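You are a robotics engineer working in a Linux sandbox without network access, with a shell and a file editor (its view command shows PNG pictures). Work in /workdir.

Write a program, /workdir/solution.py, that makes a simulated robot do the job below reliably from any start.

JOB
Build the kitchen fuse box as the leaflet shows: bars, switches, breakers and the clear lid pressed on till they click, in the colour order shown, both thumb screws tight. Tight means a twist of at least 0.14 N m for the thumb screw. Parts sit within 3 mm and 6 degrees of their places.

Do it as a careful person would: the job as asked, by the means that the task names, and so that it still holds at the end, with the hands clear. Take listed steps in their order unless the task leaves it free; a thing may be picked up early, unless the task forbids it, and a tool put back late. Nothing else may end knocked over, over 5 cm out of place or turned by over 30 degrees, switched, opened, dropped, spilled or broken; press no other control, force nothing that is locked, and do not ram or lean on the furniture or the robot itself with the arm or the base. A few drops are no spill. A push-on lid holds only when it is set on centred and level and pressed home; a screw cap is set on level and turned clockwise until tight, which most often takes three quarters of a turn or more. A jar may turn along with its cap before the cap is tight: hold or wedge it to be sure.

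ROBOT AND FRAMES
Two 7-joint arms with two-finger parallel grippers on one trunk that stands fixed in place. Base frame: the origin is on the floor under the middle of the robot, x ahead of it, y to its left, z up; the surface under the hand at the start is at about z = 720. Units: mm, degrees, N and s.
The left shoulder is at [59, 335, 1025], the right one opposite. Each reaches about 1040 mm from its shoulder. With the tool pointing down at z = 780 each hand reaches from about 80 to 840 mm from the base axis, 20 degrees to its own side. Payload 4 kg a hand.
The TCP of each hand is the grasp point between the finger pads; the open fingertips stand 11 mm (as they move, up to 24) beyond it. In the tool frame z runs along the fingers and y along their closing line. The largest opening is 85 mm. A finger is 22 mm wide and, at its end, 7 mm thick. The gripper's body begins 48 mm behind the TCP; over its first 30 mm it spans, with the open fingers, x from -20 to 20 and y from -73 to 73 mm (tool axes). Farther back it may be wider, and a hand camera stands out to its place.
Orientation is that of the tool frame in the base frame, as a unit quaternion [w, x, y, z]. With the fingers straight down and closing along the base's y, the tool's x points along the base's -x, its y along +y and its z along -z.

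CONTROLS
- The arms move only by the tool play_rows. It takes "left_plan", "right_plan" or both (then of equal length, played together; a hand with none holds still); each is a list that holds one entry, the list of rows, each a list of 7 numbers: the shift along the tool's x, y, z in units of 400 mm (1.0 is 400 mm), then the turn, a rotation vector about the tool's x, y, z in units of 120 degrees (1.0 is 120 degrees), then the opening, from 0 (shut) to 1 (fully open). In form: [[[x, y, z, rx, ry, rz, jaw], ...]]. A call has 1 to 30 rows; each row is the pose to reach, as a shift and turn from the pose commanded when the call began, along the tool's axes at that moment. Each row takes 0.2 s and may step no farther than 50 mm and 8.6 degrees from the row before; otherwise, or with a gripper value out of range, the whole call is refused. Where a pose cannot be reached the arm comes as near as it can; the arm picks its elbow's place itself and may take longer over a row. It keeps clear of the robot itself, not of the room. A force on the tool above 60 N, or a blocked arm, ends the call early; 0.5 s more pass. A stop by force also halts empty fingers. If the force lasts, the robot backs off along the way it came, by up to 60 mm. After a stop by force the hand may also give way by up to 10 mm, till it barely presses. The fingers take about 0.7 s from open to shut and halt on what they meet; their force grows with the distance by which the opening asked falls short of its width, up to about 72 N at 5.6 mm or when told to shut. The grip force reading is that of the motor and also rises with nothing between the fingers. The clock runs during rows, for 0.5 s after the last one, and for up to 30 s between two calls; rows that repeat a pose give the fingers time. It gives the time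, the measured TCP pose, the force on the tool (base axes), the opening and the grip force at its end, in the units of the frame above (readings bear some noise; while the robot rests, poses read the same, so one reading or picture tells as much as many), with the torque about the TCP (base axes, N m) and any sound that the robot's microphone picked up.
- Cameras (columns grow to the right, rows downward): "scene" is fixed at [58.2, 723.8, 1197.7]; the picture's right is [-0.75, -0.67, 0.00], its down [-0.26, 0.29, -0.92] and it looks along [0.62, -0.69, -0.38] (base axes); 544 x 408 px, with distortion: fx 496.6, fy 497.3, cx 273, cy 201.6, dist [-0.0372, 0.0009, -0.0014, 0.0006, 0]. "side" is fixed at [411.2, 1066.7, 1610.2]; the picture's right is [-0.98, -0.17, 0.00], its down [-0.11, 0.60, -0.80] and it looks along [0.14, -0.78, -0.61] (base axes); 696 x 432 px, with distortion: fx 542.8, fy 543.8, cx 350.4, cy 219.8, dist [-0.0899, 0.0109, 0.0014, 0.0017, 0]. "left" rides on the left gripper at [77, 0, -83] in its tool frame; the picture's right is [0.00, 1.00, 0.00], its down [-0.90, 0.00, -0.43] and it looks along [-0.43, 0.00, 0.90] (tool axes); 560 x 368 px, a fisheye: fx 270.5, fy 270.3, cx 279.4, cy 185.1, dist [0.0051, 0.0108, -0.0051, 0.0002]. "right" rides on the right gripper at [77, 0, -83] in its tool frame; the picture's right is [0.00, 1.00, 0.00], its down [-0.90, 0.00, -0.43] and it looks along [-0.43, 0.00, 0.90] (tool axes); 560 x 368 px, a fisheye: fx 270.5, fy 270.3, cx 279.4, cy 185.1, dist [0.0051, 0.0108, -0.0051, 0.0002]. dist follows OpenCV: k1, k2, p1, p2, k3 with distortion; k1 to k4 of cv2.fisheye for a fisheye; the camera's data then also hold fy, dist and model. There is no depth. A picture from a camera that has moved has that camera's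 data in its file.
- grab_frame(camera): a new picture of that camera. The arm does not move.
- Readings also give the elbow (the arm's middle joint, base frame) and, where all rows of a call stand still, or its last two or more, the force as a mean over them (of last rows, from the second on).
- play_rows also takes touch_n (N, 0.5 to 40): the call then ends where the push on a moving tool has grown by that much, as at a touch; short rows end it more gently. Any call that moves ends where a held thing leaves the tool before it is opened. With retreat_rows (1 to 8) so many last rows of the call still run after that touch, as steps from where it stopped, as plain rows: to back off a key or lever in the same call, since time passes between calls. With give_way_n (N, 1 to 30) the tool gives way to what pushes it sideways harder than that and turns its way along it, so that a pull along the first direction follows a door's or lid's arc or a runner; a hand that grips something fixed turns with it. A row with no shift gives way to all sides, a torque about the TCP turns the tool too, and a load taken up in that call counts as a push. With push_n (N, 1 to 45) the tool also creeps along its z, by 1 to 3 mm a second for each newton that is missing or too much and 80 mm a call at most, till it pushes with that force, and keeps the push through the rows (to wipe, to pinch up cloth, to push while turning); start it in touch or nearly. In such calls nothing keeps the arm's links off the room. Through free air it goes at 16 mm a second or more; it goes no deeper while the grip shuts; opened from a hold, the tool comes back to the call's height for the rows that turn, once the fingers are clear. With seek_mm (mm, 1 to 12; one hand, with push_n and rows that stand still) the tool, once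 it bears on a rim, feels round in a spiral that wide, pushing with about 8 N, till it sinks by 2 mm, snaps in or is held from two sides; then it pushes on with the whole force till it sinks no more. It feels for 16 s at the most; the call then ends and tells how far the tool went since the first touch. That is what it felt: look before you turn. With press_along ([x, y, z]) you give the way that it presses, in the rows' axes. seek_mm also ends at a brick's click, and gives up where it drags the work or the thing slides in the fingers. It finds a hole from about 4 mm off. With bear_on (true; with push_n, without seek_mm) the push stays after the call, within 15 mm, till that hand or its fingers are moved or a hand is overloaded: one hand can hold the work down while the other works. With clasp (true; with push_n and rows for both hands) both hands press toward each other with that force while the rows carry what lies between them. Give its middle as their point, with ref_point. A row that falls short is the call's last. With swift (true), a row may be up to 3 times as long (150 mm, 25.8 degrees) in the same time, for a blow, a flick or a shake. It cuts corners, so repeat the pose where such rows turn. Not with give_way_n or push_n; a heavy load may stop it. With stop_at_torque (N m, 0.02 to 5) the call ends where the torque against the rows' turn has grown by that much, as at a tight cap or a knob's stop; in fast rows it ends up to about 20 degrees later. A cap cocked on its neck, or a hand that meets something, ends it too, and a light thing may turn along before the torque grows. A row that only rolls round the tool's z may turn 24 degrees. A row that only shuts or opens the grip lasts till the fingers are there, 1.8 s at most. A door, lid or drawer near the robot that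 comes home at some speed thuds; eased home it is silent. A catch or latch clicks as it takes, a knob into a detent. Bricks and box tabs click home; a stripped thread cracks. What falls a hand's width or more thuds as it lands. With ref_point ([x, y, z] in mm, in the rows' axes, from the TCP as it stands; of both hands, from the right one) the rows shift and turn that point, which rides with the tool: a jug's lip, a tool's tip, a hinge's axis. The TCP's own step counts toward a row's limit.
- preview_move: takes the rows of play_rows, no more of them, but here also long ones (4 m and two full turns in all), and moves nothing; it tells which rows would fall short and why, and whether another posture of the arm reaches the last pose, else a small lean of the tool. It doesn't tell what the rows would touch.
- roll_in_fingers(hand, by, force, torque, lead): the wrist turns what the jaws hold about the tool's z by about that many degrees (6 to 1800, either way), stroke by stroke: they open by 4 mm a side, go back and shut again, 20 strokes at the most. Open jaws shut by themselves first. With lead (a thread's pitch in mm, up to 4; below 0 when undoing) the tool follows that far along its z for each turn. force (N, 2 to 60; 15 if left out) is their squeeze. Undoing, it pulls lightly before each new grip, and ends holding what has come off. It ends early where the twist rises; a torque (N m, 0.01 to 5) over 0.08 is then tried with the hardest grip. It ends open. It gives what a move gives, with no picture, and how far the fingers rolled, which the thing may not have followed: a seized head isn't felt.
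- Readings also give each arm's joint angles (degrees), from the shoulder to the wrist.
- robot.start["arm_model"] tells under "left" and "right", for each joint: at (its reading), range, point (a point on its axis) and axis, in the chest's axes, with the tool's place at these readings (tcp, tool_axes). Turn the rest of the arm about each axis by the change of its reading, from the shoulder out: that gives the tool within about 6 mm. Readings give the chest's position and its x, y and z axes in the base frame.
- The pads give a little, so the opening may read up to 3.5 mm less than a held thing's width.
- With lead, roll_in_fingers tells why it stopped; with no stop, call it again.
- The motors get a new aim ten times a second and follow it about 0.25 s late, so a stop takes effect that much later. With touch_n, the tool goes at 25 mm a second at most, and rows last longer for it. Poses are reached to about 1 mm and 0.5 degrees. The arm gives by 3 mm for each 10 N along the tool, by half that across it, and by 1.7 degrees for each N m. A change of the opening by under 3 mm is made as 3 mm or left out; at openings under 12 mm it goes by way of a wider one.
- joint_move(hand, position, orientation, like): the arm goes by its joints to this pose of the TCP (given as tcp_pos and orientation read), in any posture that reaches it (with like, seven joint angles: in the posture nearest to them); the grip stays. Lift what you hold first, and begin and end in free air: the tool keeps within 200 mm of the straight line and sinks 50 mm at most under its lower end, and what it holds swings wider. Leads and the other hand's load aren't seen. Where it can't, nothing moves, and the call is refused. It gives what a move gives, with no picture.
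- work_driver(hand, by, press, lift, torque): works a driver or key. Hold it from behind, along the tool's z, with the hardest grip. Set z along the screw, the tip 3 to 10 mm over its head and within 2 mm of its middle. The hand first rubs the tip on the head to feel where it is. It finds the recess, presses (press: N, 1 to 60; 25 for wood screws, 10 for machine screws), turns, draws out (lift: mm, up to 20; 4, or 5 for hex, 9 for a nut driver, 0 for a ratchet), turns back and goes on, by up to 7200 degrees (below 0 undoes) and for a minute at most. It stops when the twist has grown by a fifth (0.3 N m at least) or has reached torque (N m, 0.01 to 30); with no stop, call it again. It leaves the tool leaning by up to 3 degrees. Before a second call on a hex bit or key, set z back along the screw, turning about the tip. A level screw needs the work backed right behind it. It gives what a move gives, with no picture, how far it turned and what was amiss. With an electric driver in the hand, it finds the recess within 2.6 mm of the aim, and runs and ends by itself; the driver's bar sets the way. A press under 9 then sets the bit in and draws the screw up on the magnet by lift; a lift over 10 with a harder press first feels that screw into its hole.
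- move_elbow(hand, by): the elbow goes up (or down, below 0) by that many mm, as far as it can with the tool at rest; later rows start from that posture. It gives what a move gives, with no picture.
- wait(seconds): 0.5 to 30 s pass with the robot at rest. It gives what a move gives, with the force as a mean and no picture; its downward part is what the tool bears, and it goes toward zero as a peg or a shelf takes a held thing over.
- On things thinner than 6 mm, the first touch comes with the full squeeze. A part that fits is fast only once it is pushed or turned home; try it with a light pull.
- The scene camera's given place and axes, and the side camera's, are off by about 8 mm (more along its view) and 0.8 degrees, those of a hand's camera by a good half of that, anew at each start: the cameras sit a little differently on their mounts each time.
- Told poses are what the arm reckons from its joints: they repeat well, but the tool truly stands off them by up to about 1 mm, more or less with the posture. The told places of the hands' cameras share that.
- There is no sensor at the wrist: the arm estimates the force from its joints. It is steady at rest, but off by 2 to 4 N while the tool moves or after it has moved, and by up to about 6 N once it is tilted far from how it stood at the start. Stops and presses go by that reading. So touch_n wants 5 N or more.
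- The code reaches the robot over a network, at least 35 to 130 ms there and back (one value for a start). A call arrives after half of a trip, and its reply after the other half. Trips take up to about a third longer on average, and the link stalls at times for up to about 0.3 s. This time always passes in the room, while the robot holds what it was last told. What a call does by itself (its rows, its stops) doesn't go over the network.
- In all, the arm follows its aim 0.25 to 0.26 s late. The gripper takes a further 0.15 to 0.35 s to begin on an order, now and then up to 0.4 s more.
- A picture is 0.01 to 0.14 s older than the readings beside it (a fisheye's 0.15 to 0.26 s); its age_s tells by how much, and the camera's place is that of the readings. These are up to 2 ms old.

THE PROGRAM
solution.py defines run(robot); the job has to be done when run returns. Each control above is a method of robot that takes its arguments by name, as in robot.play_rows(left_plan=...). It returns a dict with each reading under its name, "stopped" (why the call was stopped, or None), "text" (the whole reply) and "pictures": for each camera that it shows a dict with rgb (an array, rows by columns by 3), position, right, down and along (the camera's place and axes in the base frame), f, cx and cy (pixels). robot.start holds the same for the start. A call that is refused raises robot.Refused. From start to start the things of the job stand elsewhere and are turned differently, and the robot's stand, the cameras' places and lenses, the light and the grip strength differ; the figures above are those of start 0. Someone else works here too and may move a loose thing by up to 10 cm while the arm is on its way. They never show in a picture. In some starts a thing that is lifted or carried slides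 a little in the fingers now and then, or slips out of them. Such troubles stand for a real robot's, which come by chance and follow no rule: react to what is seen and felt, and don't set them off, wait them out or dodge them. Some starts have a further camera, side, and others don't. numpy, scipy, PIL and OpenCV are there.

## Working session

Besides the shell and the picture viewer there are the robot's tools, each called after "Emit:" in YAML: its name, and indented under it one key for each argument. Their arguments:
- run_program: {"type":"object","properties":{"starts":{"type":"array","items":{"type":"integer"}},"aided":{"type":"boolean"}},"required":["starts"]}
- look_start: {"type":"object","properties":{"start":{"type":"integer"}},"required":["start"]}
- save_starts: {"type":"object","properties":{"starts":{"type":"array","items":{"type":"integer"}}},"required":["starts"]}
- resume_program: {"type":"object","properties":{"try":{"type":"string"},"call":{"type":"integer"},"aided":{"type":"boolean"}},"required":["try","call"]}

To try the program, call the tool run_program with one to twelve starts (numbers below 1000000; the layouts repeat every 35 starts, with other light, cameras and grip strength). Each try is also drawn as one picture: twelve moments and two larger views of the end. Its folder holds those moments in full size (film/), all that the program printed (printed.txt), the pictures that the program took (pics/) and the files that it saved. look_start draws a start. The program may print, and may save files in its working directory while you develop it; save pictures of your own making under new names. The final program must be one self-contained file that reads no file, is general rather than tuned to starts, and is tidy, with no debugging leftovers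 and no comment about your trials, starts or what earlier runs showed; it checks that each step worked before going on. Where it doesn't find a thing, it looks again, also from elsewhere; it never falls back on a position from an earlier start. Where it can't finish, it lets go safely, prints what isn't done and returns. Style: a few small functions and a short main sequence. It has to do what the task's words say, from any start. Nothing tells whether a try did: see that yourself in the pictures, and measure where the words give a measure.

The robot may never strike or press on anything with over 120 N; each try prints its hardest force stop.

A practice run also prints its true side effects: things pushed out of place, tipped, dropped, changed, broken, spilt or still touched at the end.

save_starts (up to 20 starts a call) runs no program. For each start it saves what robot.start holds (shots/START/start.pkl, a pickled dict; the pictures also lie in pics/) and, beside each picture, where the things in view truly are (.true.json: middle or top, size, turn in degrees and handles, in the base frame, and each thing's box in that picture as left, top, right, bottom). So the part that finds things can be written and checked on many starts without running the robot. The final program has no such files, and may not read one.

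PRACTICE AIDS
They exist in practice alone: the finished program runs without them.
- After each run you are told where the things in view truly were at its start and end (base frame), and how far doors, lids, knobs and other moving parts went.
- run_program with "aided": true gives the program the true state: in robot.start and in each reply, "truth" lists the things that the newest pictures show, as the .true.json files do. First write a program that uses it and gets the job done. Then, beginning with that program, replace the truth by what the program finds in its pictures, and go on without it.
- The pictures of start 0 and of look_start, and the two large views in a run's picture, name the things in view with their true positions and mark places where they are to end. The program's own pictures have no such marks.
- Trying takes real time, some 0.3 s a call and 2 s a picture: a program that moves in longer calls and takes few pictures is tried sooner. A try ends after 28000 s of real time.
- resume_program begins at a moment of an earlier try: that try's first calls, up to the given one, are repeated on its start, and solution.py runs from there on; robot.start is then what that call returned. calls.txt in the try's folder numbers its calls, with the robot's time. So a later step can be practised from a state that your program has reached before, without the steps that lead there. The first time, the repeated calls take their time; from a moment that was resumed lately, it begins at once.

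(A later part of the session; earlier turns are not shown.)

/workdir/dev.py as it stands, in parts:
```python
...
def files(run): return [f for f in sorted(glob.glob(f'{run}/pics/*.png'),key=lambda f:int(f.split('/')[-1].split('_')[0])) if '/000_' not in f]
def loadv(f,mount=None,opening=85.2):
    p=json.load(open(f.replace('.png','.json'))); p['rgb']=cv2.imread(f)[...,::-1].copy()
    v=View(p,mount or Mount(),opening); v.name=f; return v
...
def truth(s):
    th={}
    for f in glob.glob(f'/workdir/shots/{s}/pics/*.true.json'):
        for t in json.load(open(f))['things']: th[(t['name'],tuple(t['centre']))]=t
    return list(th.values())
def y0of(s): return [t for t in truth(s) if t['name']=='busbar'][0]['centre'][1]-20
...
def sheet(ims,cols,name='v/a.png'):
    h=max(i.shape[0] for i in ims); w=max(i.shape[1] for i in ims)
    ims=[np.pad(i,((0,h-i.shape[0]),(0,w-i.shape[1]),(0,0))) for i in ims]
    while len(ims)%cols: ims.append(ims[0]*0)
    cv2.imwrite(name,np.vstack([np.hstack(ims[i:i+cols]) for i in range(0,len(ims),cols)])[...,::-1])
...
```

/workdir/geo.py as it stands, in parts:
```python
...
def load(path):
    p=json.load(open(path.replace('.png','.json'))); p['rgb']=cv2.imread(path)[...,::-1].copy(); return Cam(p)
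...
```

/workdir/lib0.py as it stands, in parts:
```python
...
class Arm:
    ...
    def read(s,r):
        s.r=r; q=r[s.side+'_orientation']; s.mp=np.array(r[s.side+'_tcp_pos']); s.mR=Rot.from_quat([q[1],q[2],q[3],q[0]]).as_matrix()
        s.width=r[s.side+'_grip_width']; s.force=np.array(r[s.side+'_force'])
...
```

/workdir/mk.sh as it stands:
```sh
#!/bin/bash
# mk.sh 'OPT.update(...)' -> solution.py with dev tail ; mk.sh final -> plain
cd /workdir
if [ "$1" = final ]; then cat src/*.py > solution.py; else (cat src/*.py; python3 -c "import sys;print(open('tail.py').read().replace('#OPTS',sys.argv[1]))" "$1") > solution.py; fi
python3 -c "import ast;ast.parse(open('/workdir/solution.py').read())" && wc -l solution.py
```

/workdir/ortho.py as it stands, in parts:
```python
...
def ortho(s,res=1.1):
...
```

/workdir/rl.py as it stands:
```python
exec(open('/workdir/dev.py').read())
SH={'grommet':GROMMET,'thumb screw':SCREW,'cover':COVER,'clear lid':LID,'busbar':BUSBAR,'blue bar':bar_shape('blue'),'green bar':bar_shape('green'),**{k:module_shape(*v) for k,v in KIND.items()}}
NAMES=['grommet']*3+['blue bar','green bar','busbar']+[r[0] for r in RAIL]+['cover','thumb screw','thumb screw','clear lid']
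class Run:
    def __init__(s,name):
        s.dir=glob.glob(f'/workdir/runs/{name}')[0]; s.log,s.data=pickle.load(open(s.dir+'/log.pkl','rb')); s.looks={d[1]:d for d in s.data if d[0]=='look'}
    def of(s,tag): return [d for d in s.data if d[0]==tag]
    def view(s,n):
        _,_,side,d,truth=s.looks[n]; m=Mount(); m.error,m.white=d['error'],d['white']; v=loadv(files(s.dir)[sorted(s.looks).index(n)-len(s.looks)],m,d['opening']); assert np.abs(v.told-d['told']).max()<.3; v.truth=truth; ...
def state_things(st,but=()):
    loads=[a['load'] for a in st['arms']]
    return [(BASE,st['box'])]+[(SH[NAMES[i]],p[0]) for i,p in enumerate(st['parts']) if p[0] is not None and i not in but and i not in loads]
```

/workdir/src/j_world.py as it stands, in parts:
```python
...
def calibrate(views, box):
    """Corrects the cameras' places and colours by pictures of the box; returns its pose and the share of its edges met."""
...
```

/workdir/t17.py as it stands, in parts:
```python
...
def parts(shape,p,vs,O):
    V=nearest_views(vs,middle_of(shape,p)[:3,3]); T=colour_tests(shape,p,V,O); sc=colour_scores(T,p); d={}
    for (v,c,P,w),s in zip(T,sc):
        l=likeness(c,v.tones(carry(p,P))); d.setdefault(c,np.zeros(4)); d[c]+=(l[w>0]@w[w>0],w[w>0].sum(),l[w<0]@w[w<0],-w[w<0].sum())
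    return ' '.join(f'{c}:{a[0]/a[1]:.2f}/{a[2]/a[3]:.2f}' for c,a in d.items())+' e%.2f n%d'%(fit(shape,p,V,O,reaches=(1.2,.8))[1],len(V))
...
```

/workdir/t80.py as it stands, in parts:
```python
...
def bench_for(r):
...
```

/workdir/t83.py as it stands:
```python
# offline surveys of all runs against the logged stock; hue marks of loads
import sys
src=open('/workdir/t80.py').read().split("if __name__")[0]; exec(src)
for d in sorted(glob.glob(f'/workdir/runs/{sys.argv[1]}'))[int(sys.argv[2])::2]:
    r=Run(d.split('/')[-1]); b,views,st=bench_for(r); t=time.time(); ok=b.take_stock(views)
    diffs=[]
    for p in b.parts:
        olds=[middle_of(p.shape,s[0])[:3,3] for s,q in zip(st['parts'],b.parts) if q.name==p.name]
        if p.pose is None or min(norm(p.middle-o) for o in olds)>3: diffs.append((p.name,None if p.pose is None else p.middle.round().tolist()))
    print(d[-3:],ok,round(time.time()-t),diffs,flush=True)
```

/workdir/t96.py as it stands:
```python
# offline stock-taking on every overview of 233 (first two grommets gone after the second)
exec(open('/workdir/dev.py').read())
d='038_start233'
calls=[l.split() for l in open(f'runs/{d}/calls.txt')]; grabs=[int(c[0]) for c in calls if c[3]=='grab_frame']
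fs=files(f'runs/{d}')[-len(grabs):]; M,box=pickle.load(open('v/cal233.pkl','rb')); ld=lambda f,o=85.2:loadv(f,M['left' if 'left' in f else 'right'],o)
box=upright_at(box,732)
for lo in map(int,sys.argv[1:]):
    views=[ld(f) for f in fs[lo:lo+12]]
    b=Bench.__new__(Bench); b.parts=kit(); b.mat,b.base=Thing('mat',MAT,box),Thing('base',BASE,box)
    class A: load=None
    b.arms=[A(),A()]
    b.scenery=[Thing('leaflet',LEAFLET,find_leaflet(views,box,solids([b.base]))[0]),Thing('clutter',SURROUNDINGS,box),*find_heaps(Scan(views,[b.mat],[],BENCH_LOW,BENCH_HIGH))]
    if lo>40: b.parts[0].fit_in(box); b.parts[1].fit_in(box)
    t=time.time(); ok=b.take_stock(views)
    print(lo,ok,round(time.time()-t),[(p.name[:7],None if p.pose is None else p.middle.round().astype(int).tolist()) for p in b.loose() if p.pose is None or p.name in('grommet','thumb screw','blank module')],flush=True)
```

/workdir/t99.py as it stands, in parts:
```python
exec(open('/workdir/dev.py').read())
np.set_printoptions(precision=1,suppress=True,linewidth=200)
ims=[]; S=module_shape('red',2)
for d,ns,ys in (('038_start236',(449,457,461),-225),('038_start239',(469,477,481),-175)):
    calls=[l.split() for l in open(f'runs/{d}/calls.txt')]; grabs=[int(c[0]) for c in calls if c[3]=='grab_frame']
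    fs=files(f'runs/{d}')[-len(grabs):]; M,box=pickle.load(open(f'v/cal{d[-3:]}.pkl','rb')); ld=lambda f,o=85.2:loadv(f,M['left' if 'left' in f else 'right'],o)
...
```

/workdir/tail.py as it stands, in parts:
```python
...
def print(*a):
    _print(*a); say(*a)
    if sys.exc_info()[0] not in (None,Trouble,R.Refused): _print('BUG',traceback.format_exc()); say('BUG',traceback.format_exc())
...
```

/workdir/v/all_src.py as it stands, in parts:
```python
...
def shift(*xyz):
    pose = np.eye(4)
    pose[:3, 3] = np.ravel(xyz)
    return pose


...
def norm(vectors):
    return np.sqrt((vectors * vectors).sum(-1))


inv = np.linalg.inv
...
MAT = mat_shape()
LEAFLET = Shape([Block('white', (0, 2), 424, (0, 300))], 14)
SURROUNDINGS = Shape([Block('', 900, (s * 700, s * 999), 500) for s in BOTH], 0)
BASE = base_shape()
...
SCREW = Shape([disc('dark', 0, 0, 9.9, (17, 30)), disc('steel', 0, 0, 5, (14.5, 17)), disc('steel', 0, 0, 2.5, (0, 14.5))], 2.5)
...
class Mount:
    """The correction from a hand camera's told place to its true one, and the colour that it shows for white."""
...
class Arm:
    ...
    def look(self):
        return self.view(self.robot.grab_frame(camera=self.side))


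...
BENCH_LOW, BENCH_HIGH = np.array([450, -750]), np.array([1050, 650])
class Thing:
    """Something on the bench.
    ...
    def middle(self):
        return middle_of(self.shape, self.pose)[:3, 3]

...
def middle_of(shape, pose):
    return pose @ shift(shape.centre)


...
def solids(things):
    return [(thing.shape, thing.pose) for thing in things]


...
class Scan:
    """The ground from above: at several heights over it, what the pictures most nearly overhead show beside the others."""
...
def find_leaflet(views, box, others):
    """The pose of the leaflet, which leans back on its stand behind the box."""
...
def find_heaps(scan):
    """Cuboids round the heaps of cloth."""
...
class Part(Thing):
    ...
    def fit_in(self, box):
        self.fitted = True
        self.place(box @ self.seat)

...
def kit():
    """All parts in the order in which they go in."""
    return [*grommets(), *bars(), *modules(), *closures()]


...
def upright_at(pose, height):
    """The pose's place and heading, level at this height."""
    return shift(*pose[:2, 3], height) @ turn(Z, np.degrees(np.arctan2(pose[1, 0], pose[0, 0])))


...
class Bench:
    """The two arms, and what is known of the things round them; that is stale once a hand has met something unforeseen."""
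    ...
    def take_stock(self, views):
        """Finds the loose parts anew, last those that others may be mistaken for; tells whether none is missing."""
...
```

```bash
cd /workdir && export OMP_NUM_THREADS=1 && cat > t100.py <<'E'
exec(open('/workdir/dev.py').read())
d='038_start236'
calls=[l.split() for l in open(f'runs/{d}/calls.txt')]; grabs=[int(c[0]) for c in calls if c[3]=='grab_frame']
fs=files(f'runs/{d}')[-len(grabs):]; M,box=pickle.load(open('v/cal236.pkl','rb')); ld=lambda f,o=85.2:loadv(f,M['left' if 'left' in f else 'right'],o)
box=upright_at(box,732); views=[ld(f) for f in fs[:12]]
b=Bench.__new__(Bench); b.parts=kit(); b.mat,b.base=Thing('mat',MAT,box),Thing('base',BASE,box)
class A: load=None
b.arms=[A(),A()]
b.scenery=[Thing('leaflet',LEAFLET,find_leaflet(views,box,solids([b.base]))[0]),Thing('clutter',SURROUNDINGS,box),*find_heaps(Scan(views,[b.mat],[],BENCH_LOW,BENCH_HIGH))]
print(b.take_stock(views),[(p.name,p.middle.round().tolist()) for p in b.parts])
for p in b.parts[:6]: p.fit_in(box)
v=ld(fs[grabs.index(449)]); held=shift(0,0,-5)@inv(shift(0,0,-45)@v.tool)@b.parts[6].pose; b.parts[6].handled=True
st=dict(parts=[(p.pose,p.sure,False,p.fitted,p.tumbled,p.handled,p.last) for p in b.parts],box=box,scenery=[(t.name,[(x.mid,x.half) for x in t.shape.blocks],t.pose) for t in b.scenery],
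 arms=[dict(error=M[s].error,white=M[s].white,bias=0,held=held,grip=35.8,jaw=0 if s=='right' else 85,load=6 if s=='right' else None) for s in('left','right')])
pickle.dump(([],[('state',456,6,st)]),open(f'runs/{d}/log.pkl','wb'))
E
timeout 500 python3 t100.py; cat v/r0.txt v/r1.txt
```

```text
True [('grommet', [584.0, 115.0, 746.0]), ('grommet', [489.0, 174.0, 725.0]), ('grommet', [508.0, 46.0, 725.0]), ('blue bar', [615.0, -252.0, 739.0]), ('green bar', [518.0, -418.0, 735.0]), ('busbar', [592.0, -19.0, 743.0]), ('main switch', [755.0, -225.0, 770.0]), ('earth leakage switch', [626.0, -356.0, 750.0]), ('purple breaker', [755.0, -414.0, 770.0]), ('blue breaker', [653.0, -215.0, 770.0]), ('black breaker', [653.0, -284.0, 770.0]), ('black breaker', [755.0, -325.0, 770.0]), ('orange breaker', [652.0, -414.0, 770.0]), ('green breaker', [754.0, -280.0, 770.0]), ('blank module', [755.0, -369.0, 765.0]), ('cover', [740.0, 299.0, 746.0]), ('thumb screw', [588.0, -132.0, 742.0]), ('thumb screw', [554.0, -124.0, 747.0]), ('clear lid', [567.0, 244.0, 746.0])]
204 True 132 []
205 True 80 []
207 True 123 [('thumb screw', [788.0, -336.0, 747.0])]
```

```bash
cd /workdir && sleep 560; cat v/r0.txt v/r1.txt
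```

```text
204 True 132 []
206 True 81 []
208 True 76 []
210 True 145 []
212 True 43 []
214 True 78 []
216 True 84 []
218 True 100 []
205 True 80 []
207 True 123 [('thumb screw', [788.0, -336.0, 747.0])]
209 True 57 []
211 True 102 []
213 True 69 [('orange breaker', [653.0, -415.0, 770.0]), ('blank module', [506.0, -424.0, 739.0])]
215 True 57 []
217 True 55 []
219 True 80 []
221 True 68 []
```

```bash
cd /workdir && export OMP_NUM_THREADS=1; grep -n "thumb screw" runs/036_start207/dev.txt | head -12 | cut -c1-200; python3 - <<'E'
exec(open('/workdir/t80.py').read().split("if __name__")[0])
r=Run('036_start207'); b,views,st=bench_for(r); y0=int(st['box'][1,3])
sheet([ortho(views,(430,900),(-650,550),745,1.,100)],1)
E
sleep 200; tail -4 v/r0.txt; tail -3 v/r1.txt
```

```text
33:      thumb screw [842.7  -2.4 729.9] up[ 1. -0.  0.] yaw-99 0.00
34:      thumb screw [552.6 -74.9 747. ] up[-0.  0.  1.] yaw169 0.00
232:[633 t1108 r2047] HOP thumb screw [842.7  -2.4 729.9] up[ 1. -0.  0.] yaw-99 left w20 lean 30>30 cost 1.9 to [ 668.  -208.   741.9] up [ 0. -1.  0.]
233:[633 t1108 r2047] search thumb screw [842.7  -2.4 729.9] up[ 1. -0.  0.] yaw-99
235:[657 t1161 r2122] HOP thumb screw [844.2  -1.6 729.9] up[ 1. -0.  0.] yaw-97 left w20 lean 30>30 cost 1.8 to [ 668.  -208.   741.9] up [ 0. -1.  0.]
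237:[664 t1190 r2154]   sight thumb screw [-2.4 -2.1 -0.   0.   0.  -0.8] [0.6, 0.59] 
239:[676 t1208 r2179] search thumb screw [ 667.8 -207.9  741.9] up[-0. -1. -0.] yaw77
253:[718 t1285 r2294] HOP thumb screw [ 671.7 -206.   741.9] up[ 0. -1. -0.] yaw-157 right w20 lean 30>60 cost 4.7 to [642.7 -95.1 795.8] up [0. 0. 1.]
254:[724 t1296 r2310] Trouble: the thumb screw is not where it was
255:[724 t1296 r2310] search thumb screw [ 671.7 -206.   741.9] up[ 0. -1. -0.] yaw-157
259:[750 t1341 r2392] HOP thumb screw [ 723.3 -155.   741.9] up[ 1. -0. -0.] yaw-13 right w20 lean 15>15 cost 8.5 to [ 600.  -360.   741.9] up [-0.  1.  0.]
260:[753 t1353 r2403]   sight thumb screw [-0.9 -0.7 -0.1  0.  -0.  -2.1] [0.45, 0.46] 
216 True 84 []
218 True 100 []
220 True 98 []
222 True 71 []
223 True 75 []
225 True 57 []
227 True 55 []
```

View /workdir/v/a.png

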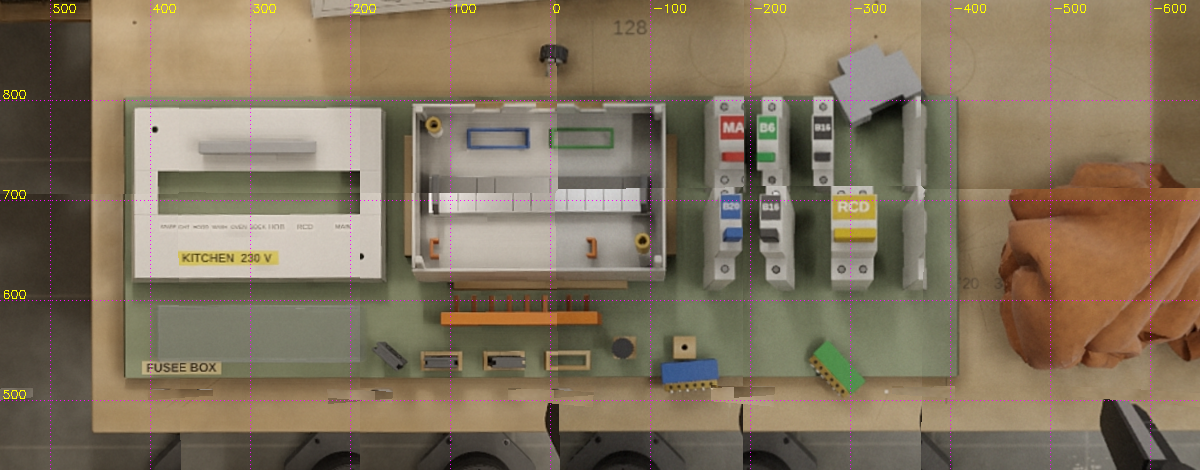

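```bash
cd /workdir && export OMP_NUM_THREADS=1; tail -2 v/r0.txt; (SRC=src_ctx15 python3 t80.py 036_start207 'thumb screw' 'blank module' > v/o1.txt 2>&1 &); python3 t80.py 036_start207 'thumb screw' 'blank module' > v/o2.txt 2>&1; echo OLD; grep 'mark' v/o1.txt | grep thumb | sort -u | cut -c1-170 | tail -22; echo NEW; grep 'mark' v/o2.txt | grep thumb | cut -c1-170 | tail -30; tail -5 v/o2.txt
```

```text
220 True 98 []
222 True 71 []
OLD
thumb screw [851.  -4. 723.] [-0.  -0.1  1. ] mark 0.31 col 0.24 {np.str_('dark'): (np.float64(0.43), np.float64(0.02), np.float64(1.9)), np.str_('steel'): (np.float64(0.
thumb screw [851.  -4. 736.] [-0.  0. -1.] mark 0.32 col 0.31 {np.str_('dark'): (np.float64(0.38), np.float64(0.03), np.float64(1.41)), np.str_('steel'): (np.float64(0.65
thumb screw [852.   2. 728.] [ 0.8 -0.1  0.6] mark 0.33 col 0.23 {np.str_('dark'): (np.float64(0.51), np.float64(0.03), np.float64(1.71)), np.str_('steel'): (np.float64(0
thumb screw [852.  -5. 723.] [ 0.  -0.2  1. ] mark 0.32 col 0.27 {np.str_('dark'): (np.float64(0.48), np.float64(0.01), np.float64(1.89)), np.str_('steel'): (np.float64(0
thumb screw [852.  -7. 723.] [0.  0.3 1. ] mark 0.28 col 0.22 {np.str_('dark'): (np.float64(0.43), np.float64(0.02), np.float64(1.83)), np.str_('steel'): (np.float64(0.0)
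thumb screw [853.  -4. 733.] [0.8 0.2 0.5] mark 0.33 col 0.33 {np.str_('dark'): (np.float64(0.4), np.float64(0.06), np.float64(1.95)), np.str_('steel'): (np.float64(0.37)
thumb screw [853.  -4. 739.] [-0.  -0.3 -0.9] mark 0.30 col 0.34 {np.str_('dark'): (np.float64(0.44), np.float64(0.02), np.float64(1.38)), np.str_('steel'): (np.float64(0
thumb screw [853.  -5. 739.] [ 0.1 -0.3 -0.9] mark 0.31 col 0.34 {np.str_('dark'): (np.float64(0.46), np.float64(0.03), np.float64(1.4)), np.str_('steel'): (np.float64(0.
thumb screw [854.  -4. 723.] [-0.  -0.3  0.9] mark 0.30 col 0.24 {np.str_('dark'): (np.float64(0.44), np.float64(0.03), np.float64(1.9)), np.str_('steel'): (np.float64(0.
thumb screw [855.  -6. 739.] [-0.6 -0.4 -0.7] mark 0.28 col 0.34 {np.str_('dark'): (np.float64(0.51), np.float64(0.02), np.float64(1.39)), np.str_('steel'): (np.float64(0
thumb screw [920. 533. 738.] [ 0.8  0.1 -0.6] mark 0.30 col 0.30 {np.str_('dark'): (np.float64(0.49), np.float64(0.25), np.float64(0.85)), np.str_('steel'): (np.float64(0
thumb screw [922. 521. 744.] [ 0.9 -0.1  0.5] mark 0.29 col 0.34 {np.str_('dark'): (np.float64(0.5), np.float64(0.23), np.float64(1.02)), np.str_('steel'): (np.float64(0.
thumb screw [923. 499. 743.] [-0.  -0.2  1. ] mark 0.27 col 0.22 {np.str_('dark'): (np.float64(0.46), np.float64(0.28), np.float64(1.18)), np.str_('steel'): (np.float64(0
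thumb screw [923. 531. 735.] [-0.   0.1 -1. ] mark 0.26 col 0.23 {np.str_('dark'): (np.float64(0.34), np.float64(0.19), np.float64(0.84)), np.str_('steel'): (np.float64(0
thumb screw [927. 499. 739.] [-0.  -0.1  1. ] mark 0.25 col 0.24 {np.str_('dark'): (np.float64(0.5), np.float64(0.29), np.float64(1.06)), np.str_('steel'): (np.float64(0.
thumb screw [927. 520. 747.] [-0.8 -0.2 -0.6] mark 0.28 col 0.35 {np.str_('dark'): (np.float64(0.55), np.float64(0.2), np.float64(0.82)), np.str_('steel'): (np.float64(0.
thumb screw [927. 543. 731.] [ 0.7 -0.   0.7] mark 0.28 col 0.24 {np.str_('dark'): (np.float64(0.61), np.float64(0.39), np.float64(1.36)), np.str_('steel'): (np.float64(0
thumb screw [928. 522. 738.] [ 0.1 -0.1  1. ] mark 0.31 col 0.33 {np.str_('dark'): (np.float64(0.59), np.float64(0.31), np.float64(1.03)), np.str_('steel'): (np.float64(0
thumb screw [931. 501. 732.] [0.  0.1 1. ] mark 0.28 col 0.26 {np.str_('dark'): (np.float64(0.47), np.float64(0.24), np.float64(1.05)), np.str_('steel'): (np.float64(0.39
thumb screw [937. 520. 736.] [-0.3 -0.  -1. ] mark 0.25 col 0.23 {np.str_('dark'): (np.float64(0.41), np.float64(0.25), np.float64(0.83)), np.str_('steel'): (np.float64(0
thumb screw [944. 497. 737.] [ 1.  -0.2  0.1] mark 0.25 col 0.25 {np.str_('dark'): (np.float64(0.45), np.float64(0.29), np.float64(0.92)), np.str_('steel'): (np.float64(0
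thumb screw [950. 500. 736.] [ 0.1 -0.   1. ] mark 0.27 col 0.24 {np.str_('dark'): (np.float64(0.49), np.float64(0.32), np.float64(1.0)), np.str_('steel'): (np.float64(0.
NEW
thumb screw [923. 521. 743.] [ 0.9 -0.1  0.5] mark 0.31 col 0.35 {np.str_('dark'): (np.float64(0.5), np.float64(0.22), np.float64(1.02)), np.str_('steel'): (np.float64(0.
thumb screw [932. 521. 743.] [ 0.7 -0.1  0.7] mark 0.29 col 0.36 {np.str_('dark'): (np.float64(0.64), np.float64(0.37), np.float64(0.84)), np.str_('steel'): (np.float64(0
thumb screw [927. 520. 747.] [-0.8 -0.2 -0.6] mark 0.28 col 0.35 {np.str_('dark'): (np.float64(0.54), np.float64(0.21), np.float64(0.82)), np.str_('steel'): (np.float64(0
thumb screw [627. 351. 749.] [ 0.3 -0.1 -0.9] mark 0.31 col 0.46 {np.str_('dark'): (np.float64(0.38), np.float64(0.04), np.float64(0.25)), np.str_('steel'): (np.float64(0
thumb screw [627. 336. 749.] [-0.  0. -1.] mark 0.33 col 0.50 {np.str_('dark'): (np.float64(0.32), np.float64(0.02), np.float64(0.18)), np.str_('steel'): (np.float64(0.92
thumb screw [626. 356. 751.] [-0.5 -0.4 -0.8] mark 0.26 col 0.32 {np.str_('dark'): (np.float64(0.14), np.float64(0.04), np.float64(0.76)), np.str_('steel'): (np.float64(0
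thumb screw [931. 501. 732.] [0.  0.1 1. ] mark 0.28 col 0.26 {np.str_('dark'): (np.float64(0.47), np.float64(0.24), np.float64(1.05)), np.str_('steel'): (np.float64(0.39
thumb screw [944. 497. 737.] [ 1.  -0.2  0.1] mark 0.25 col 0.25 {np.str_('dark'): (np.float64(0.45), np.float64(0.29), np.float64(0.92)), np.str_('steel'): (np.float64(0
thumb screw [552. -74. 750.] [ 0.1 -0.   1. ] mark 0.39 col 0.33 {np.str_('dark'): (np.float64(0.69), np.float64(0.06), np.float64(1.86)), np.str_('steel'): (np.float64(0
thumb screw [544. -74. 761.] [ 1.  -0.1 -0.3] mark 0.26 col 0.32 {np.str_('dark'): (np.float64(0.81), np.float64(0.02), np.float64(1.42)), np.str_('steel'): (np.float64(0
thumb screw [552. -75. 767.] [ 0. -0. -1.] mark 0.27 col 0.34 {np.str_('dark'): (np.float64(0.68), np.float64(0.04), np.float64(1.4)), np.str_('steel'): (np.float64(0.76)
thumb screw [552. -75. 750.] [0. 0. 1.] mark 0.41 col 0.37 {np.str_('dark'): (np.float64(0.7), np.float64(0.02), np.float64(1.91)), np.str_('steel'): (np.float64(0.0), np
thumb screw [546. -70. 758.] [ 1.  -0.   0.1] mark 0.30 col 0.32 {np.str_('dark'): (np.float64(0.73), np.float64(0.04), np.float64(1.48)), np.str_('steel'): (np.float64(0
thumb screw [552. -75. 767.] [-0.1  0.  -1. ] mark 0.26 col 0.30 {np.str_('dark'): (np.float64(0.66), np.float64(0.03), np.float64(1.4)), np.str_('steel'): (np.float64(0.
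thumb screw [854.  -4. 723.] [-0.  -0.4  0.9] mark 0.30 col 0.24 {np.str_('dark'): (np.float64(0.45), np.float64(0.03), np.float64(1.9)), np.str_('steel'): (np.float64(0.
thumb screw [852.   2. 728.] [ 0.8 -0.2  0.6] mark 0.33 col 0.23 {np.str_('dark'): (np.float64(0.51), np.float64(0.02), np.float64(1.7)), np.str_('steel'): (np.float64(0.
thumb screw [852.  -9. 727.] [0.7 0.  0.7] mark 0.35 col 0.27 {np.str_('dark'): (np.float64(0.52), np.float64(0.03), np.float64(1.74)), np.str_('steel'): (np.float64(0.05
thumb screw [853.  -4. 739.] [-0.2 -0.3 -0.9] mark 0.30 col 0.33 {np.str_('dark'): (np.float64(0.42), np.float64(0.02), np.float64(1.38)), np.str_('steel'): (np.float64(0
thumb screw [928. 523. 738.] [-0.2  0.1  1. ] mark 0.32 col 0.34 {np.str_('dark'): (np.float64(0.6), np.float64(0.34), np.float64(1.03)), np.str_('steel'): (np.float64(0.
thumb screw [926. 520. 738.] [-0.3  0.  -1. ] mark 0.26 col 0.21 {np.str_('dark'): (np.float64(0.34), np.float64(0.24), np.float64(0.84)), np.str_('steel'): (np.float64(0
thumb screw [852.  -6. 723.] [ 0.3 -0.   1. ] mark 0.30 col 0.25 {np.str_('dark'): (np.float64(0.47), np.float64(0.02), np.float64(1.86)), np.str_('steel'): (np.float64(0
thumb screw [854. -10. 729.] [ 0.8 -0.3  0.4] mark 0.28 col 0.25 {np.str_('dark'): (np.float64(0.51), np.float64(0.02), np.float64(1.62)), np.str_('steel'): (np.float64(0
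thumb screw [851.  -5. 738.] [-0.1 -0.1 -1. ] mark 0.34 col 0.35 {np.str_('dark'): (np.float64(0.41), np.float64(0.03), np.float64(1.4)), np.str_('steel'): (np.float64(0.
thumb screw [852.  -3. 739.] [-0.2 -0.2 -1. ] mark 0.32 col 0.32 {np.str_('dark'): (np.float64(0.38), np.float64(0.02), np.float64(1.39)), np.str_('steel'): (np.float64(0
thumb screw [930. 501. 733.] [ 0.1 -0.4  0.9] mark 0.28 col 0.23 {np.str_('dark'): (np.float64(0.47), np.float64(0.25), np.float64(1.22)), np.str_('steel'): (np.float64(0
thumb screw [926. 498. 738.] [-0.2  0.2 -1. ] mark 0.27 col 0.25 {np.str_('dark'): (np.float64(0.36), np.float64(0.15), np.float64(0.84)), np.str_('steel'): (np.float64(0
thumb screw [552. -75. 750.] [0.1 0.  1. ] mark 0.39 col 0.35 {np.str_('dark'): (np.float64(0.71), np.float64(0.05), np.float64(1.87)), np.str_('steel'): (np.float64(0.0)
thumb screw [553. -75. 767.] [-0.  -0.1 -1. ] mark 0.27 col 0.34 {np.str_('dark'): (np.float64(0.68), np.float64(0.05), np.float64(1.4)), np.str_('steel'): (np.float64(0.
thumb screw [626. -92. 758.] [-0.1 -0.2 -1. ] mark 0.37 col 0.41 {np.str_('dark'): (np.float64(0.27), np.float64(0.02), np.float64(0.23)), np.str_('steel'): (np.float64(0
thumb screw [627. -93. 773.] [-0.  -0.1 -1. ] mark 0.29 col 0.32 {np.str_('dark'): (np.float64(0.19), np.float64(0.04), np.float64(0.6)), np.str_('steel'): (np.float64(0.
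blank module [ 820. -322.  738.]
cover [706. 292. 749.]
thumb screw [ 788. -336.  747.]
thumb screw [553. -75. 747.]
clear lid [566. 292. 746.]
```

```bash
cd /workdir && export OMP_NUM_THREADS=1; cat > t101.py <<'E'
exec(open('/workdir/t80.py').read().split("if __name__")[0])
np.set_printoptions(precision=1,linewidth=200)
r=Run('036_start207'); b,views,st=bench_for(r); _ref=refine
def refine(shape,guess,views,others):
    pose,mark=_ref(shape,guess,views,others); g=middle_of(shape,guess)[:3,3]
    if shape is SCREW and (norm(g[:2]-(845,-2))<25 or mark>.36): print(g.round(),guess[:3,2].round(1),'->',middle_of(shape,pose)[:3,3].round(),pose[:3,2].round(1),round(mark,2))
    return pose,mark
_S=Scan.__init__
def init(s,*a): print('scan',a[3],a[4]); _S(s,*a)
Scan.__init__=init
b.take_stock(views); print([p.middle.round() for p in b.parts[16:18]])
true=st['parts'][16][0]; print('true',true[:3,2],_ref(SCREW,true,views,state_things(st,(16,)))[1])
E
(SRC=src_ctx15 python3 t101.py > v/o1.txt 2>&1 &); python3 t101.py > v/o2.txt 2>&1; echo OLD; cat v/o1.txt; echo NEW; cat v/o2.txt; tail -2 v/r0.txt
```

```text
OLD
scan [ 450.  -509.9] [950.  530.1]
[552. -72. 747.] [0. 0. 1.] -> [552. -75. 750.] [0. 0. 1.] 0.39
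[540. 153. 747.] [0. 0. 1.] -> [542. 153. 742.] [ 0.  -0.1  1. ] 0.42
[846.  -6. 735.] [0. 0. 1.] -> [849.  -6. 723.] [0.2 0.3 0.9] 0.32
[552. -75. 747.] [0. 0. 1.] -> [552. -75. 750.] [0.1 0.  1. ] 0.41
[543. 153. 747.] [0. 0. 1.] -> [542. 152. 743.] [ 0.  -0.1  1. ] 0.36
[540. 111. 742.] [-0.1 -1.   0. ] -> [541. 111. 754.] [-0.3 -0.9 -0.3] 0.36
[541. 111. 754.] [ 0.3  0.9 -0.3] -> [540. 108. 759.] [ 0.3  0.9 -0.3] 0.37
[546. 157. 747.] [-0.6 -0.8  0.2] -> [548. 158. 746.] [-0.6 -0.6  0.5] 0.37
[537.  45. 742.] [ 0.3 -1.   0. ] -> [539.  47. 758.] [ 0.2 -1.  -0.2] 0.38
scan [ 450.  -509.9] [950.  530.1]
[552. -72. 747.] [0. 0. 1.] -> [552. -75. 750.] [0. 0. 1.] 0.39
[846.  -6. 735.] [0. 0. 1.] -> [849.  -6. 723.] [0.2 0.3 0.9] 0.32
[846.  -6. 730.] [ 0.3 -1.   0. ] -> [847.   4. 734.] [ 0.3 -0.9 -0.2] 0.26
[552. -75. 747.] [0. 0. 1.] -> [552. -75. 750.] [0.1 0.  1. ] 0.41
[555. -78. 747.] [0. 0. 1.] -> [553. -75. 750.] [-0.  0.  1.] 0.37
[852.  -3. 735.] [0. 0. 1.] -> [852.  -5. 723.] [-0.2  0.2  1. ] 0.32
[852.  -3. 730.] [-0.7 -0.7  0. ] -> [853.  -4. 733.] [-0.5 -0.7  0.5] 0.33
[853.  -4. 733.] [0.5 0.7 0.5] -> [852.  -7. 723.] [-0.   0.3  1. ] 0.28
scan [ 450.  -509.9] [950.  530.1]
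[552. -72. 747.] [0. 0. 1.] -> [552. -75. 750.] [0. 0. 1.] 0.39
[846.  -6. 735.] [0. 0. 1.] -> [849.  -6. 723.] [0.2 0.3 0.9] 0.32
[846.  -6. 730.] [ 0.3 -1.   0. ] -> [847.   4. 734.] [ 0.3 -0.9 -0.2] 0.26
[846.  -6. 735.] [ 0.  0. -1.] -> [850.  -5. 737.] [ 0.1  0.1 -1. ] 0.34
[850.  -5. 737.] [-0.1 -0.1 -1. ] -> [851.  -4. 736.] [-0.  0. -1.] 0.32
[552. -75. 747.] [0. 0. 1.] -> [552. -75. 750.] [0.1 0.  1. ] 0.41
[555. -78. 747.] [0. 0. 1.] -> [553. -75. 750.] [-0.  0.  1.] 0.37
[852.  -3. 735.] [0. 0. 1.] -> [852.  -5. 723.] [-0.2  0.2  1. ] 0.32
[852.  -3. 730.] [-0.7 -0.7  0. ] -> [853.  -4. 733.] [-0.5 -0.7  0.5] 0.33
[853.  -4. 733.] [0.5 0.7 0.5] -> [852.  -7. 723.] [-0.   0.3  1. ] 0.28
[852.  -3. 735.] [ 0. -0. -1.] -> [850.  -4. 738.] [-0. -0. -1.] 0.34
[850.  -4. 738.] [ 0.  0. -1.] -> [851.  -3. 739.] [-0.1 -0.1 -1. ] 0.32
[843.  -3. 735.] [0. 0. 1.] -> [847.  -4. 723.] [0.3 0.1 0.9] 0.24
[843.  -3. 730.] [ 1.  -0.2  0. ] -> [842.  -2. 731.] [ 1.  -0.2  0.1] 0.46
[842.  -2. 731.] [-1.   0.2  0.1] -> [844.  -5. 734.] [-0.9  0.3 -0.2] 0.15
[843.  -3. 735.] [ 0.  0. -1.] -> [848.  -1. 738.] [ 0.4 -0.3 -0.9] 0.32
[848.  -1. 738.] [-0.4  0.3 -0.9] -> [855.  -6. 739.] [-0.7  0.3 -0.7] 0.28
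[552. -72. 747.] [0. 0. 1.] -> [552. -75. 750.] [0. 0. 1.] 0.4
[852.  -3. 735.] [0. 0. 1.] -> [854.  -4. 723.] [-0.3  0.1  0.9] 0.3
[852.  -3. 730.] [-0.3 -1.   0. ] -> [852.   2. 728.] [-0.3 -0.8  0.6] 0.33
[852.   2. 728.] [0.3 0.8 0.6] -> [849.  -8. 727.] [0.1 0.7 0.7] 0.37
[852.  -3. 735.] [ 0. -0. -1.] -> [853.  -4. 739.] [-0.3  0.1 -0.9] 0.3
[853.  -4. 739.] [ 0.3 -0.1 -0.9] -> [850.  -5. 737.] [ 0.1  0.1 -1. ] 0.32
[852.  -6. 735.] [0. 0. 1.] -> [851.  -4. 723.] [-0.1 -0.   1. ] 0.31
[852.  -6. 730.] [ 0.3 -1.   0. ] -> [851.   3. 728.] [ 0.  -0.9  0.4] 0.29
[852.  -6. 735.] [ 0.  0. -1.] -> [853.  -5. 739.] [-0.3  0.1 -0.9] 0.31
[853.  -5. 739.] [ 0.3 -0.1 -0.9] -> [849.  -3. 739.] [ 0.3 -0.  -1. ] 0.3
[546. -78. 747.] [0. 0. 1.] -> [552. -75. 750.] [0.1 0.  1. ] 0.41
scan [ 450.  -509.9] [950.  530.1]
scan [ 450.  -509.9] [950.  530.1]
scan [ 450.  -509.9] [950.  530.1]
[array([843.,  -2., 730.]), array([553., -75., 747.])]
true [ 1.  -0.2  0. ] 0.4570624870197934
NEW
scan [ 450.  -509.9] [950.  530.1]
scan [ 450.  -509.9] [950.  530.1]
scan [ 450.  -509.9] [950.  530.1]
scan [ 450.  -509.9] [950.  530.1]
scan [ 450.  -509.9] [950.  530.1]
[552. -72. 747.] [0. 0. 1.] -> [552. -74. 750.] [ 0.1 -0.   1. ] 0.39
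[540. 153. 747.] [0. 0. 1.] -> [542. 153. 742.] [ 0.  -0.1  1. ] 0.42
[846.  -6. 735.] [0. 0. 1.] -> [851.  -7. 738.] [-0.1  0.   1. ] 0.26
[540. 105. 747.] [0. 0. 1.] -> [541. 103. 746.] [-0.  0.  1.] 0.37
[552. -75. 747.] [0. 0. 1.] -> [552. -75. 750.] [0.1 0.  1. ] 0.41
scan [ 450.  -509.9] [950.  530.1]
[552. -72. 747.] [0. 0. 1.] -> [552. -74. 750.] [ 0.1 -0.   1. ] 0.39
[846.  -6. 735.] [0. 0. 1.] -> [851.  -7. 738.] [-0.1  0.   1. ] 0.26
[846.  -6. 730.] [-0.3  1.   0. ] -> [854. -10. 729.] [-0.4  0.8  0.4] 0.29
[ 786. -336.  747.] [0. 0. 1.] -> [ 788. -337.  745.] [-0.1  0.   1. ] 0.45
[552. -75. 747.] [0. 0. 1.] -> [552. -75. 750.] [0.1 0.  1. ] 0.41
[ 786. -336.  747.] [0. 0. 1.] -> [ 789. -337.  744.] [-0.1  0.1  1. ] 0.37
[ 786. -336.  742.] [ 0.3 -1.   0. ] -> [ 792. -333.  748.] [ 0.3 -0.9 -0.1] 0.39
[555. -78. 747.] [0. 0. 1.] -> [553. -75. 750.] [-0.  0.  1.] 0.38
[852.  -3. 735.] [0. 0. 1.] -> [852.  -5. 723.] [-0.1  0.2  1. ] 0.31
[852.  -3. 730.] [-0.7 -0.7  0. ] -> [856.   1. 727.] [-0.6 -0.6  0.6] 0.3
[546. -72. 747.] [0. 0. 1.] -> [552. -74. 750.] [ 0.1 -0.   1. ] 0.39
scan [ 450.  -509.9] [950.  530.1]
[552. -72. 747.] [0. 0. 1.] -> [552. -74. 750.] [ 0.1 -0.   1. ] 0.39
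[846.  -6. 735.] [0. 0. 1.] -> [851.  -7. 738.] [-0.1  0.   1. ] 0.26
[846.  -6. 730.] [-0.3  1.   0. ] -> [854. -10. 729.] [-0.4  0.8  0.4] 0.29
[846.  -6. 735.] [-0. -0. -1.] -> [850.  -7. 737.] [ 0.2  0.6 -0.8] 0.34
[850.  -7. 737.] [-0.2 -0.6 -0.8] -> [852.  -0. 739.] [-0.1 -0.5 -0.9] 0.3
[552. -75. 747.] [0. 0. 1.] -> [552. -75. 750.] [0.1 0.  1. ] 0.41
[555. -78. 747.] [0. 0. 1.] -> [553. -75. 750.] [-0.  0.  1.] 0.38
[852.  -3. 735.] [0. 0. 1.] -> [852.  -5. 723.] [-0.1  0.2  1. ] 0.31
[852.  -3. 730.] [-0.7 -0.7  0. ] -> [856.   1. 727.] [-0.6 -0.6  0.6] 0.3
[852.  -3. 735.] [ 0. -0. -1.] -> [850.  -4. 738.] [-0. -0. -1.] 0.34
[850.  -4. 738.] [ 0.  0. -1.] -> [849.  -1. 739.] [ 0.1 -0.4 -0.9] 0.33
[546. -72. 747.] [0. 0. 1.] -> [552. -74. 750.] [ 0.1 -0.   1. ] 0.39
[552. -72. 747.] [0. 0. 1.] -> [552. -75. 750.] [0.1 0.  1. ] 0.41
[852.  -3. 735.] [0. 0. 1.] -> [854.  -4. 723.] [-0.3  0.1  0.9] 0.3
[852.  -3. 730.] [-0.3 -1.   0. ] -> [852.   2. 728.] [-0.2 -0.8  0.6] 0.33
[852.   2. 728.] [0.2 0.8 0.6] -> [852.  -9. 727.] [-0.1  0.7  0.7] 0.35
[852.  -3. 735.] [ 0. -0. -1.] -> [853.  -4. 739.] [-0.4 -0.  -0.9] 0.3
[852.  -6. 735.] [0. 0. 1.] -> [852.  -6. 723.] [-0.1  0.3  1. ] 0.3
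[852.  -6. 730.] [-0.3  1.   0. ] -> [854. -10. 729.] [-0.5  0.8  0.4] 0.28
[852.  -6. 735.] [-0. -0. -1.] -> [851.  -5. 738.] [ 0.1  0.1 -1. ] 0.34
[851.  -5. 738.] [-0.1 -0.1 -1. ] -> [852.  -3. 739.] [-0.2 -0.2 -1. ] 0.32
[546. -78. 747.] [0. 0. 1.] -> [552. -75. 750.] [0.1 0.  1. ] 0.39
[615. -66. 747.] [-0.  0. -1.] -> [626. -92. 758.] [ 0.2  0.1 -1. ] 0.37
[array([ 788., -336.,  747.]), array([553., -75., 747.])]
true [ 1.  -0.2  0. ] 0.45880060333114125
224 True 87 []
226 True 85 []
```

```bash
cd /workdir && export OMP_NUM_THREADS=1; rm -rf src_b && cp -r src src_b && cp src_ctx15/j_world.py src_b/j_world.py && export SRC=src_b && (timeout 570 sh -c 'python3 t96.py 0 22 49 67 79; python3 t83.py 036_start207 0' > v/o1.txt 2>&1 &) ; timeout 560 python3 t96.py 98 111 130 148 160 > v/o2.txt 2>&1; sleep 130; cat v/o1.txt v/o2.txt
```

```text
0 True 61 [('grommet', [551, -278, 746]), ('grommet', [541, -55, 746]), ('grommet', [539, 58, 746]), ('blank m', [819, -370, 753]), ('thumb s', [570, -185, 742]), ('thumb s', [824, -209, 730])]
22 True 60 [('grommet', [551, -278, 746]), ('grommet', [540, -54, 746]), ('grommet', [539, 59, 746]), ('blank m', [819, -369, 753]), ('thumb s', [570, -185, 742]), ('thumb s', [824, -209, 730])]
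49 True 52 [('grommet', [539, 59, 746]), ('blank m', [819, -370, 753]), ('thumb s', [572, -186, 742]), ('thumb s', [825, -209, 730])]
67 True 67 [('grommet', [538, 57, 746]), ('blank m', [818, -370, 753]), ('thumb s', [572, -187, 742]), ('thumb s', [824, -210, 730])]
79 True 43 [('grommet', [538, 57, 746]), ('blank m', [819, -369, 753]), ('thumb s', [572, -187, 742]), ('thumb s', [825, -210, 730])]
207 True 47 [('thumb screw', [797.0, -357.0, 746.0])]
98 True 51 [('grommet', [539, 60, 746]), ('blank m', [819, -370, 753]), ('thumb s', [572, -187, 742]), ('thumb s', [824, -210, 730])]
111 True 70 [('grommet', [539, 58, 746]), ('blank m', [819, -370, 753]), ('thumb s', [572, -187, 742]), ('thumb s', [825, -210, 730])]
130 True 40 [('grommet', [538, 59, 746]), ('blank m', [818, -370, 753]), ('thumb s', [572, -187, 742]), ('thumb s', [825, -209, 730])]
148 True 51 [('grommet', [539, 60, 746]), ('blank m', [819, -370, 753]), ('thumb s', [572, -187, 742]), ('thumb s', [825, -210, 730])]
160 True 47 [('grommet', [539, 59, 746]), ('blank m', [819, -369, 753]), ('thumb s', [572, -187, 742]), ('thumb s', [824, -209, 730])]
```

```bash
cd /workdir && export OMP_NUM_THREADS=1; cp src_ctx15/j_world.py src/j_world.py && rm -rf src_b && cat > t102.py <<'E'
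# offline first survey of plain runs against the truth of their layout
exec(open('/workdir/dev.py').read())
for d in sorted(glob.glob(f'/workdir/runs/{sys.argv[1]}'))[int(sys.argv[2])::2]:
    s=int(d.split('start')[1]); calls=[l.split() for l in open(f'{d}/calls.txt')]; grabs=[int(c[0]) for c in calls if c[3]=='grab_frame']
    fs=files(d)[-len(grabs):]; M={k:Mount() for k in('left','right')}; ld=lambda f,o=85.2:loadv(f,M['left' if 'left' in f else 'right'],o)
    views=[ld(f) for f in fs[:12]]; box,sup=calibrate([ld(f) for f in fs[12:22]],shift(707,y0of(s%35),732))
    b=Bench.__new__(Bench); b.parts=kit(); b.mat,b.base=Thing('mat',MAT,box),Thing('base',BASE,box)
    class A: load=None
    b.arms=[A(),A()]
    b.scenery=[Thing('leaflet',LEAFLET,find_leaflet(views,box,solids([b.base]))[0]),Thing('clutter',SURROUNDINGS,box),*find_heaps(Scan(views,[b.mat],[],BENCH_LOW,BENCH_HIGH))]
    ok=b.take_stock(views); T=truth(s%35); bad=[]
    for p in b.parts:
        w=p.name.split(); ts=[t for t in T if w[0] in t['name'] and w[-1] in t['name']]
        if p.pose is None: bad.append((p.name,None))
        elif p.shape is SCREW or (ts and min(norm(np.array(t['centre'])-p.middle) for t in ts)>6 and p.name!='busbar'): bad.append((p.name[:7],p.middle.round().astype(int).tolist()))
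    print(s,round(sup,2),ok,bad,flush=True)
E
for k in 0 1; do (nohup sh -c "python3 t83.py '03[67]_*' $k; python3 t102.py '038_*' $k" > v/r$k.txt 2>&1 &); done; sleep 575
```

```text
(no output)
```

```bash
cd /workdir && sleep 575; cat v/r0.txt v/r1.txt | sort | tr '\n' ';'
```

```text
204 True 105 [];205 True 68 [];206 True 44 [];207 True 71 [('thumb screw', [797.0, -357.0, 746.0])];208 True 70 [];209 True 45 [];210 True 130 [];211 True 87 [];212 True 34 [];213 True 65 [('orange breaker', [653.0, -415.0, 770.0]), ('blank module', [506.0, -424.0, 739.0])];214 True 58 [];215 True 51 [];216 True 65 [];217 True 45 [];218 True 68 [];219 True 55 [];220 True 82 [];221 True 42 [];222 True 69 [];223 True 53 [];224 True 89 [];225 True 53 [];226 True 50 [];227 True 54 [];228 0.6 True [('thumb s', [551, -153, 742]), ('thumb s', [820, -120, 730])];229 0.56 True [('thumb s', [590, -103, 742]), ('thumb s', [553, -134, 747])];230 0.58 True [('thumb s', [825, 72, 730]), ('thumb s', [554, -137, 747])];231 0.55 True [('thumb s', [595, -30, 742]), ('thumb s', [828, -14, 730])];232 0.61 False [('blank module', None), ('thumb s', [552, -135, 747]), ('thumb s', [553, -74, 747])];233 0.56 True [('thumb s', [570, -185, 742]), ('thumb s', [824, -209, 730])];235 0.52 True [('thumb s', [553, -135, 747]), ('thumb s', [553, -75, 747])];237 0.49 True [('thumb s', [579, -180, 742]), ('thumb s', [831, -52, 730])];
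```

```bash
cd /workdir; pgrep -af 't83|t102' | head; cat v/r0.txt v/r1.txt | sort | tail -12; md5sum solution.py solution_final.py; diff -r src_ctx15 src | grep -c '^[<>]'; export OMP_NUM_THREADS=1; SRC=src_ctx15 timeout 400 python3 t102.py '038_start232' 0
```

```text
228 0.6 True [('thumb s', [551, -153, 742]), ('thumb s', [820, -120, 730])]
229 0.56 True [('thumb s', [590, -103, 742]), ('thumb s', [553, -134, 747])]
230 0.58 True [('thumb s', [825, 72, 730]), ('thumb s', [554, -137, 747])]
231 0.55 True [('thumb s', [595, -30, 742]), ('thumb s', [828, -14, 730])]
232 0.61 False [('blank module', None), ('thumb s', [552, -135, 747]), ('thumb s', [553, -74, 747])]
233 0.56 True [('thumb s', [570, -185, 742]), ('thumb s', [824, -209, 730])]
234 0.55 True [('thumb s', [553, -135, 747]), ('thumb s', [553, -75, 747])]
235 0.52 True [('thumb s', [553, -135, 747]), ('thumb s', [553, -75, 747])]
236 0.53 True [('thumb s', [588, -132, 742]), ('thumb s', [554, -124, 747])]
237 0.49 True [('thumb s', [579, -180, 742]), ('thumb s', [831, -52, 730])]
238 0.63 True [('thumb s', [822, -157, 730]), ('thumb s', [553, -75, 747])]
239 0.57 True [('thumb s', [565, -118, 742]), ('thumb s', [553, -74, 747])]
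87ce4ba93ee76933452b153f4712c121  solution.py
87ce4ba93ee76933452b153f4712c121  solution_final.py
33
232 0.61 False [('blank module', None), ('thumb s', [552, -134, 747]), ('thumb s', [553, -74, 747])]
```

```bash
cd /workdir && cp shots/236/start.pkl runs/038_start236/start.pkl && ./mk.sh "OPT.update(only=[6],resume=('038_start236',456))"
```

```text
1931 solution.py
```

Emit:
resume_program:
  try: "038_start236"
  call: 456

```text
start 236: the program ran to its end; ended at 1036 s after 105 calls; force stops 0; side effects: none; picture: runs/040_start236/film.png
truly, at the start (base frame, mm): cable grommet middle [508.0, 45.0, 725.0], turned -90.0 degrees; cable grommet middle [488.0, 174.0, 725.0], turned -115.0 degrees; cable grommet middle [584.0, 113.0, 746.0], turned -7.0 degrees; busbar middle [592.0, -20.0, 743.0], turned -90.0 degrees; fuse box cover middle [740.0, 298.0, 748.0], turned -179.0 degrees; blue neutral bar middle [615.0, -253.0, 739.0], turned -173.0 degrees; green earth bar middle [519.0, -419.0, 738.0], turned 113.0 degrees; main switch middle [755.0, -225.0, 770.0], turned -90.0 degrees; earth leakage switch middle [626.0, -357.0, 750.0], turned 77.0 degrees; purple breaker middle [755.0, -415.0, 770.0], turned -90.0 degrees; blue breaker middle [653.0, -215.0, 770.0], turned -90.0 degrees; black breaker middle [755.0, -325.0, 770.0], turned -90.0 degrees; black breaker middle [653.0, -285.0, 770.0], turned -90.0 degrees; orange breaker middle [653.0, -415.0, 770.0], turned -90.0 degrees; green breaker middle [755.0, -280.0, 770.0], turned -90.0 degrees; blank module middle [755.0, -370.0, 765.0], turned -90.0 degrees
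truly, at the end (base frame, mm): cable grommet middle [791.0, -95.0, 757.0], turned 90.0 degrees; cable grommet middle [791.0, -40.0, 757.0], turned 90.0 degrees; cable grommet middle [791.0, 15.0, 757.0], turned 90.0 degrees; busbar middle [664.0, -12.0, 746.0], turned -90.0 degrees; fuse box cover middle [740.0, 298.0, 748.0], turned -179.0 degrees; blue neutral bar middle [763.0, 2.0, 749.0], turned 90.0 degrees; green earth bar middle [763.0, -82.0, 749.0], turned 90.0 degrees; main switch middle [707.0, -123.0, 776.0], turned -90.0 degrees; earth leakage switch middle [627.0, -357.0, 750.0], turned -13.0 degrees; purple breaker middle [755.0, -415.0, 770.0], turned -90.0 degrees; blue breaker middle [633.0, -260.0, 741.0], turned 110.0 degrees; black breaker middle [755.0, -325.0, 770.0], turned -90.0 degrees; black breaker middle [582.0, 100.0, 770.0], turned -90.0 degrees; orange breaker middle [653.0, -415.0, 770.0], turned -90.0 degrees; green breaker middle [755.0, -280.0, 770.0], turned -90.0 degrees; blank module middle [755.0, -370.0, 765.0], turned -90.0 degrees
Trouble: something is in the way of the main switch
Trouble: something is in the way of the main switch
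Trouble: something is in the way of the main switch
Trouble: the main switch had to be let go where it was
Not done: earth leakage switch, purple breaker, blue breaker, black breaker, black breaker, orange breaker, green breaker, blank module, cover, thumb screw, thumb screw, clear lid
calls 102 pics 18 t 1036.1 real 1110 cpu 76
```

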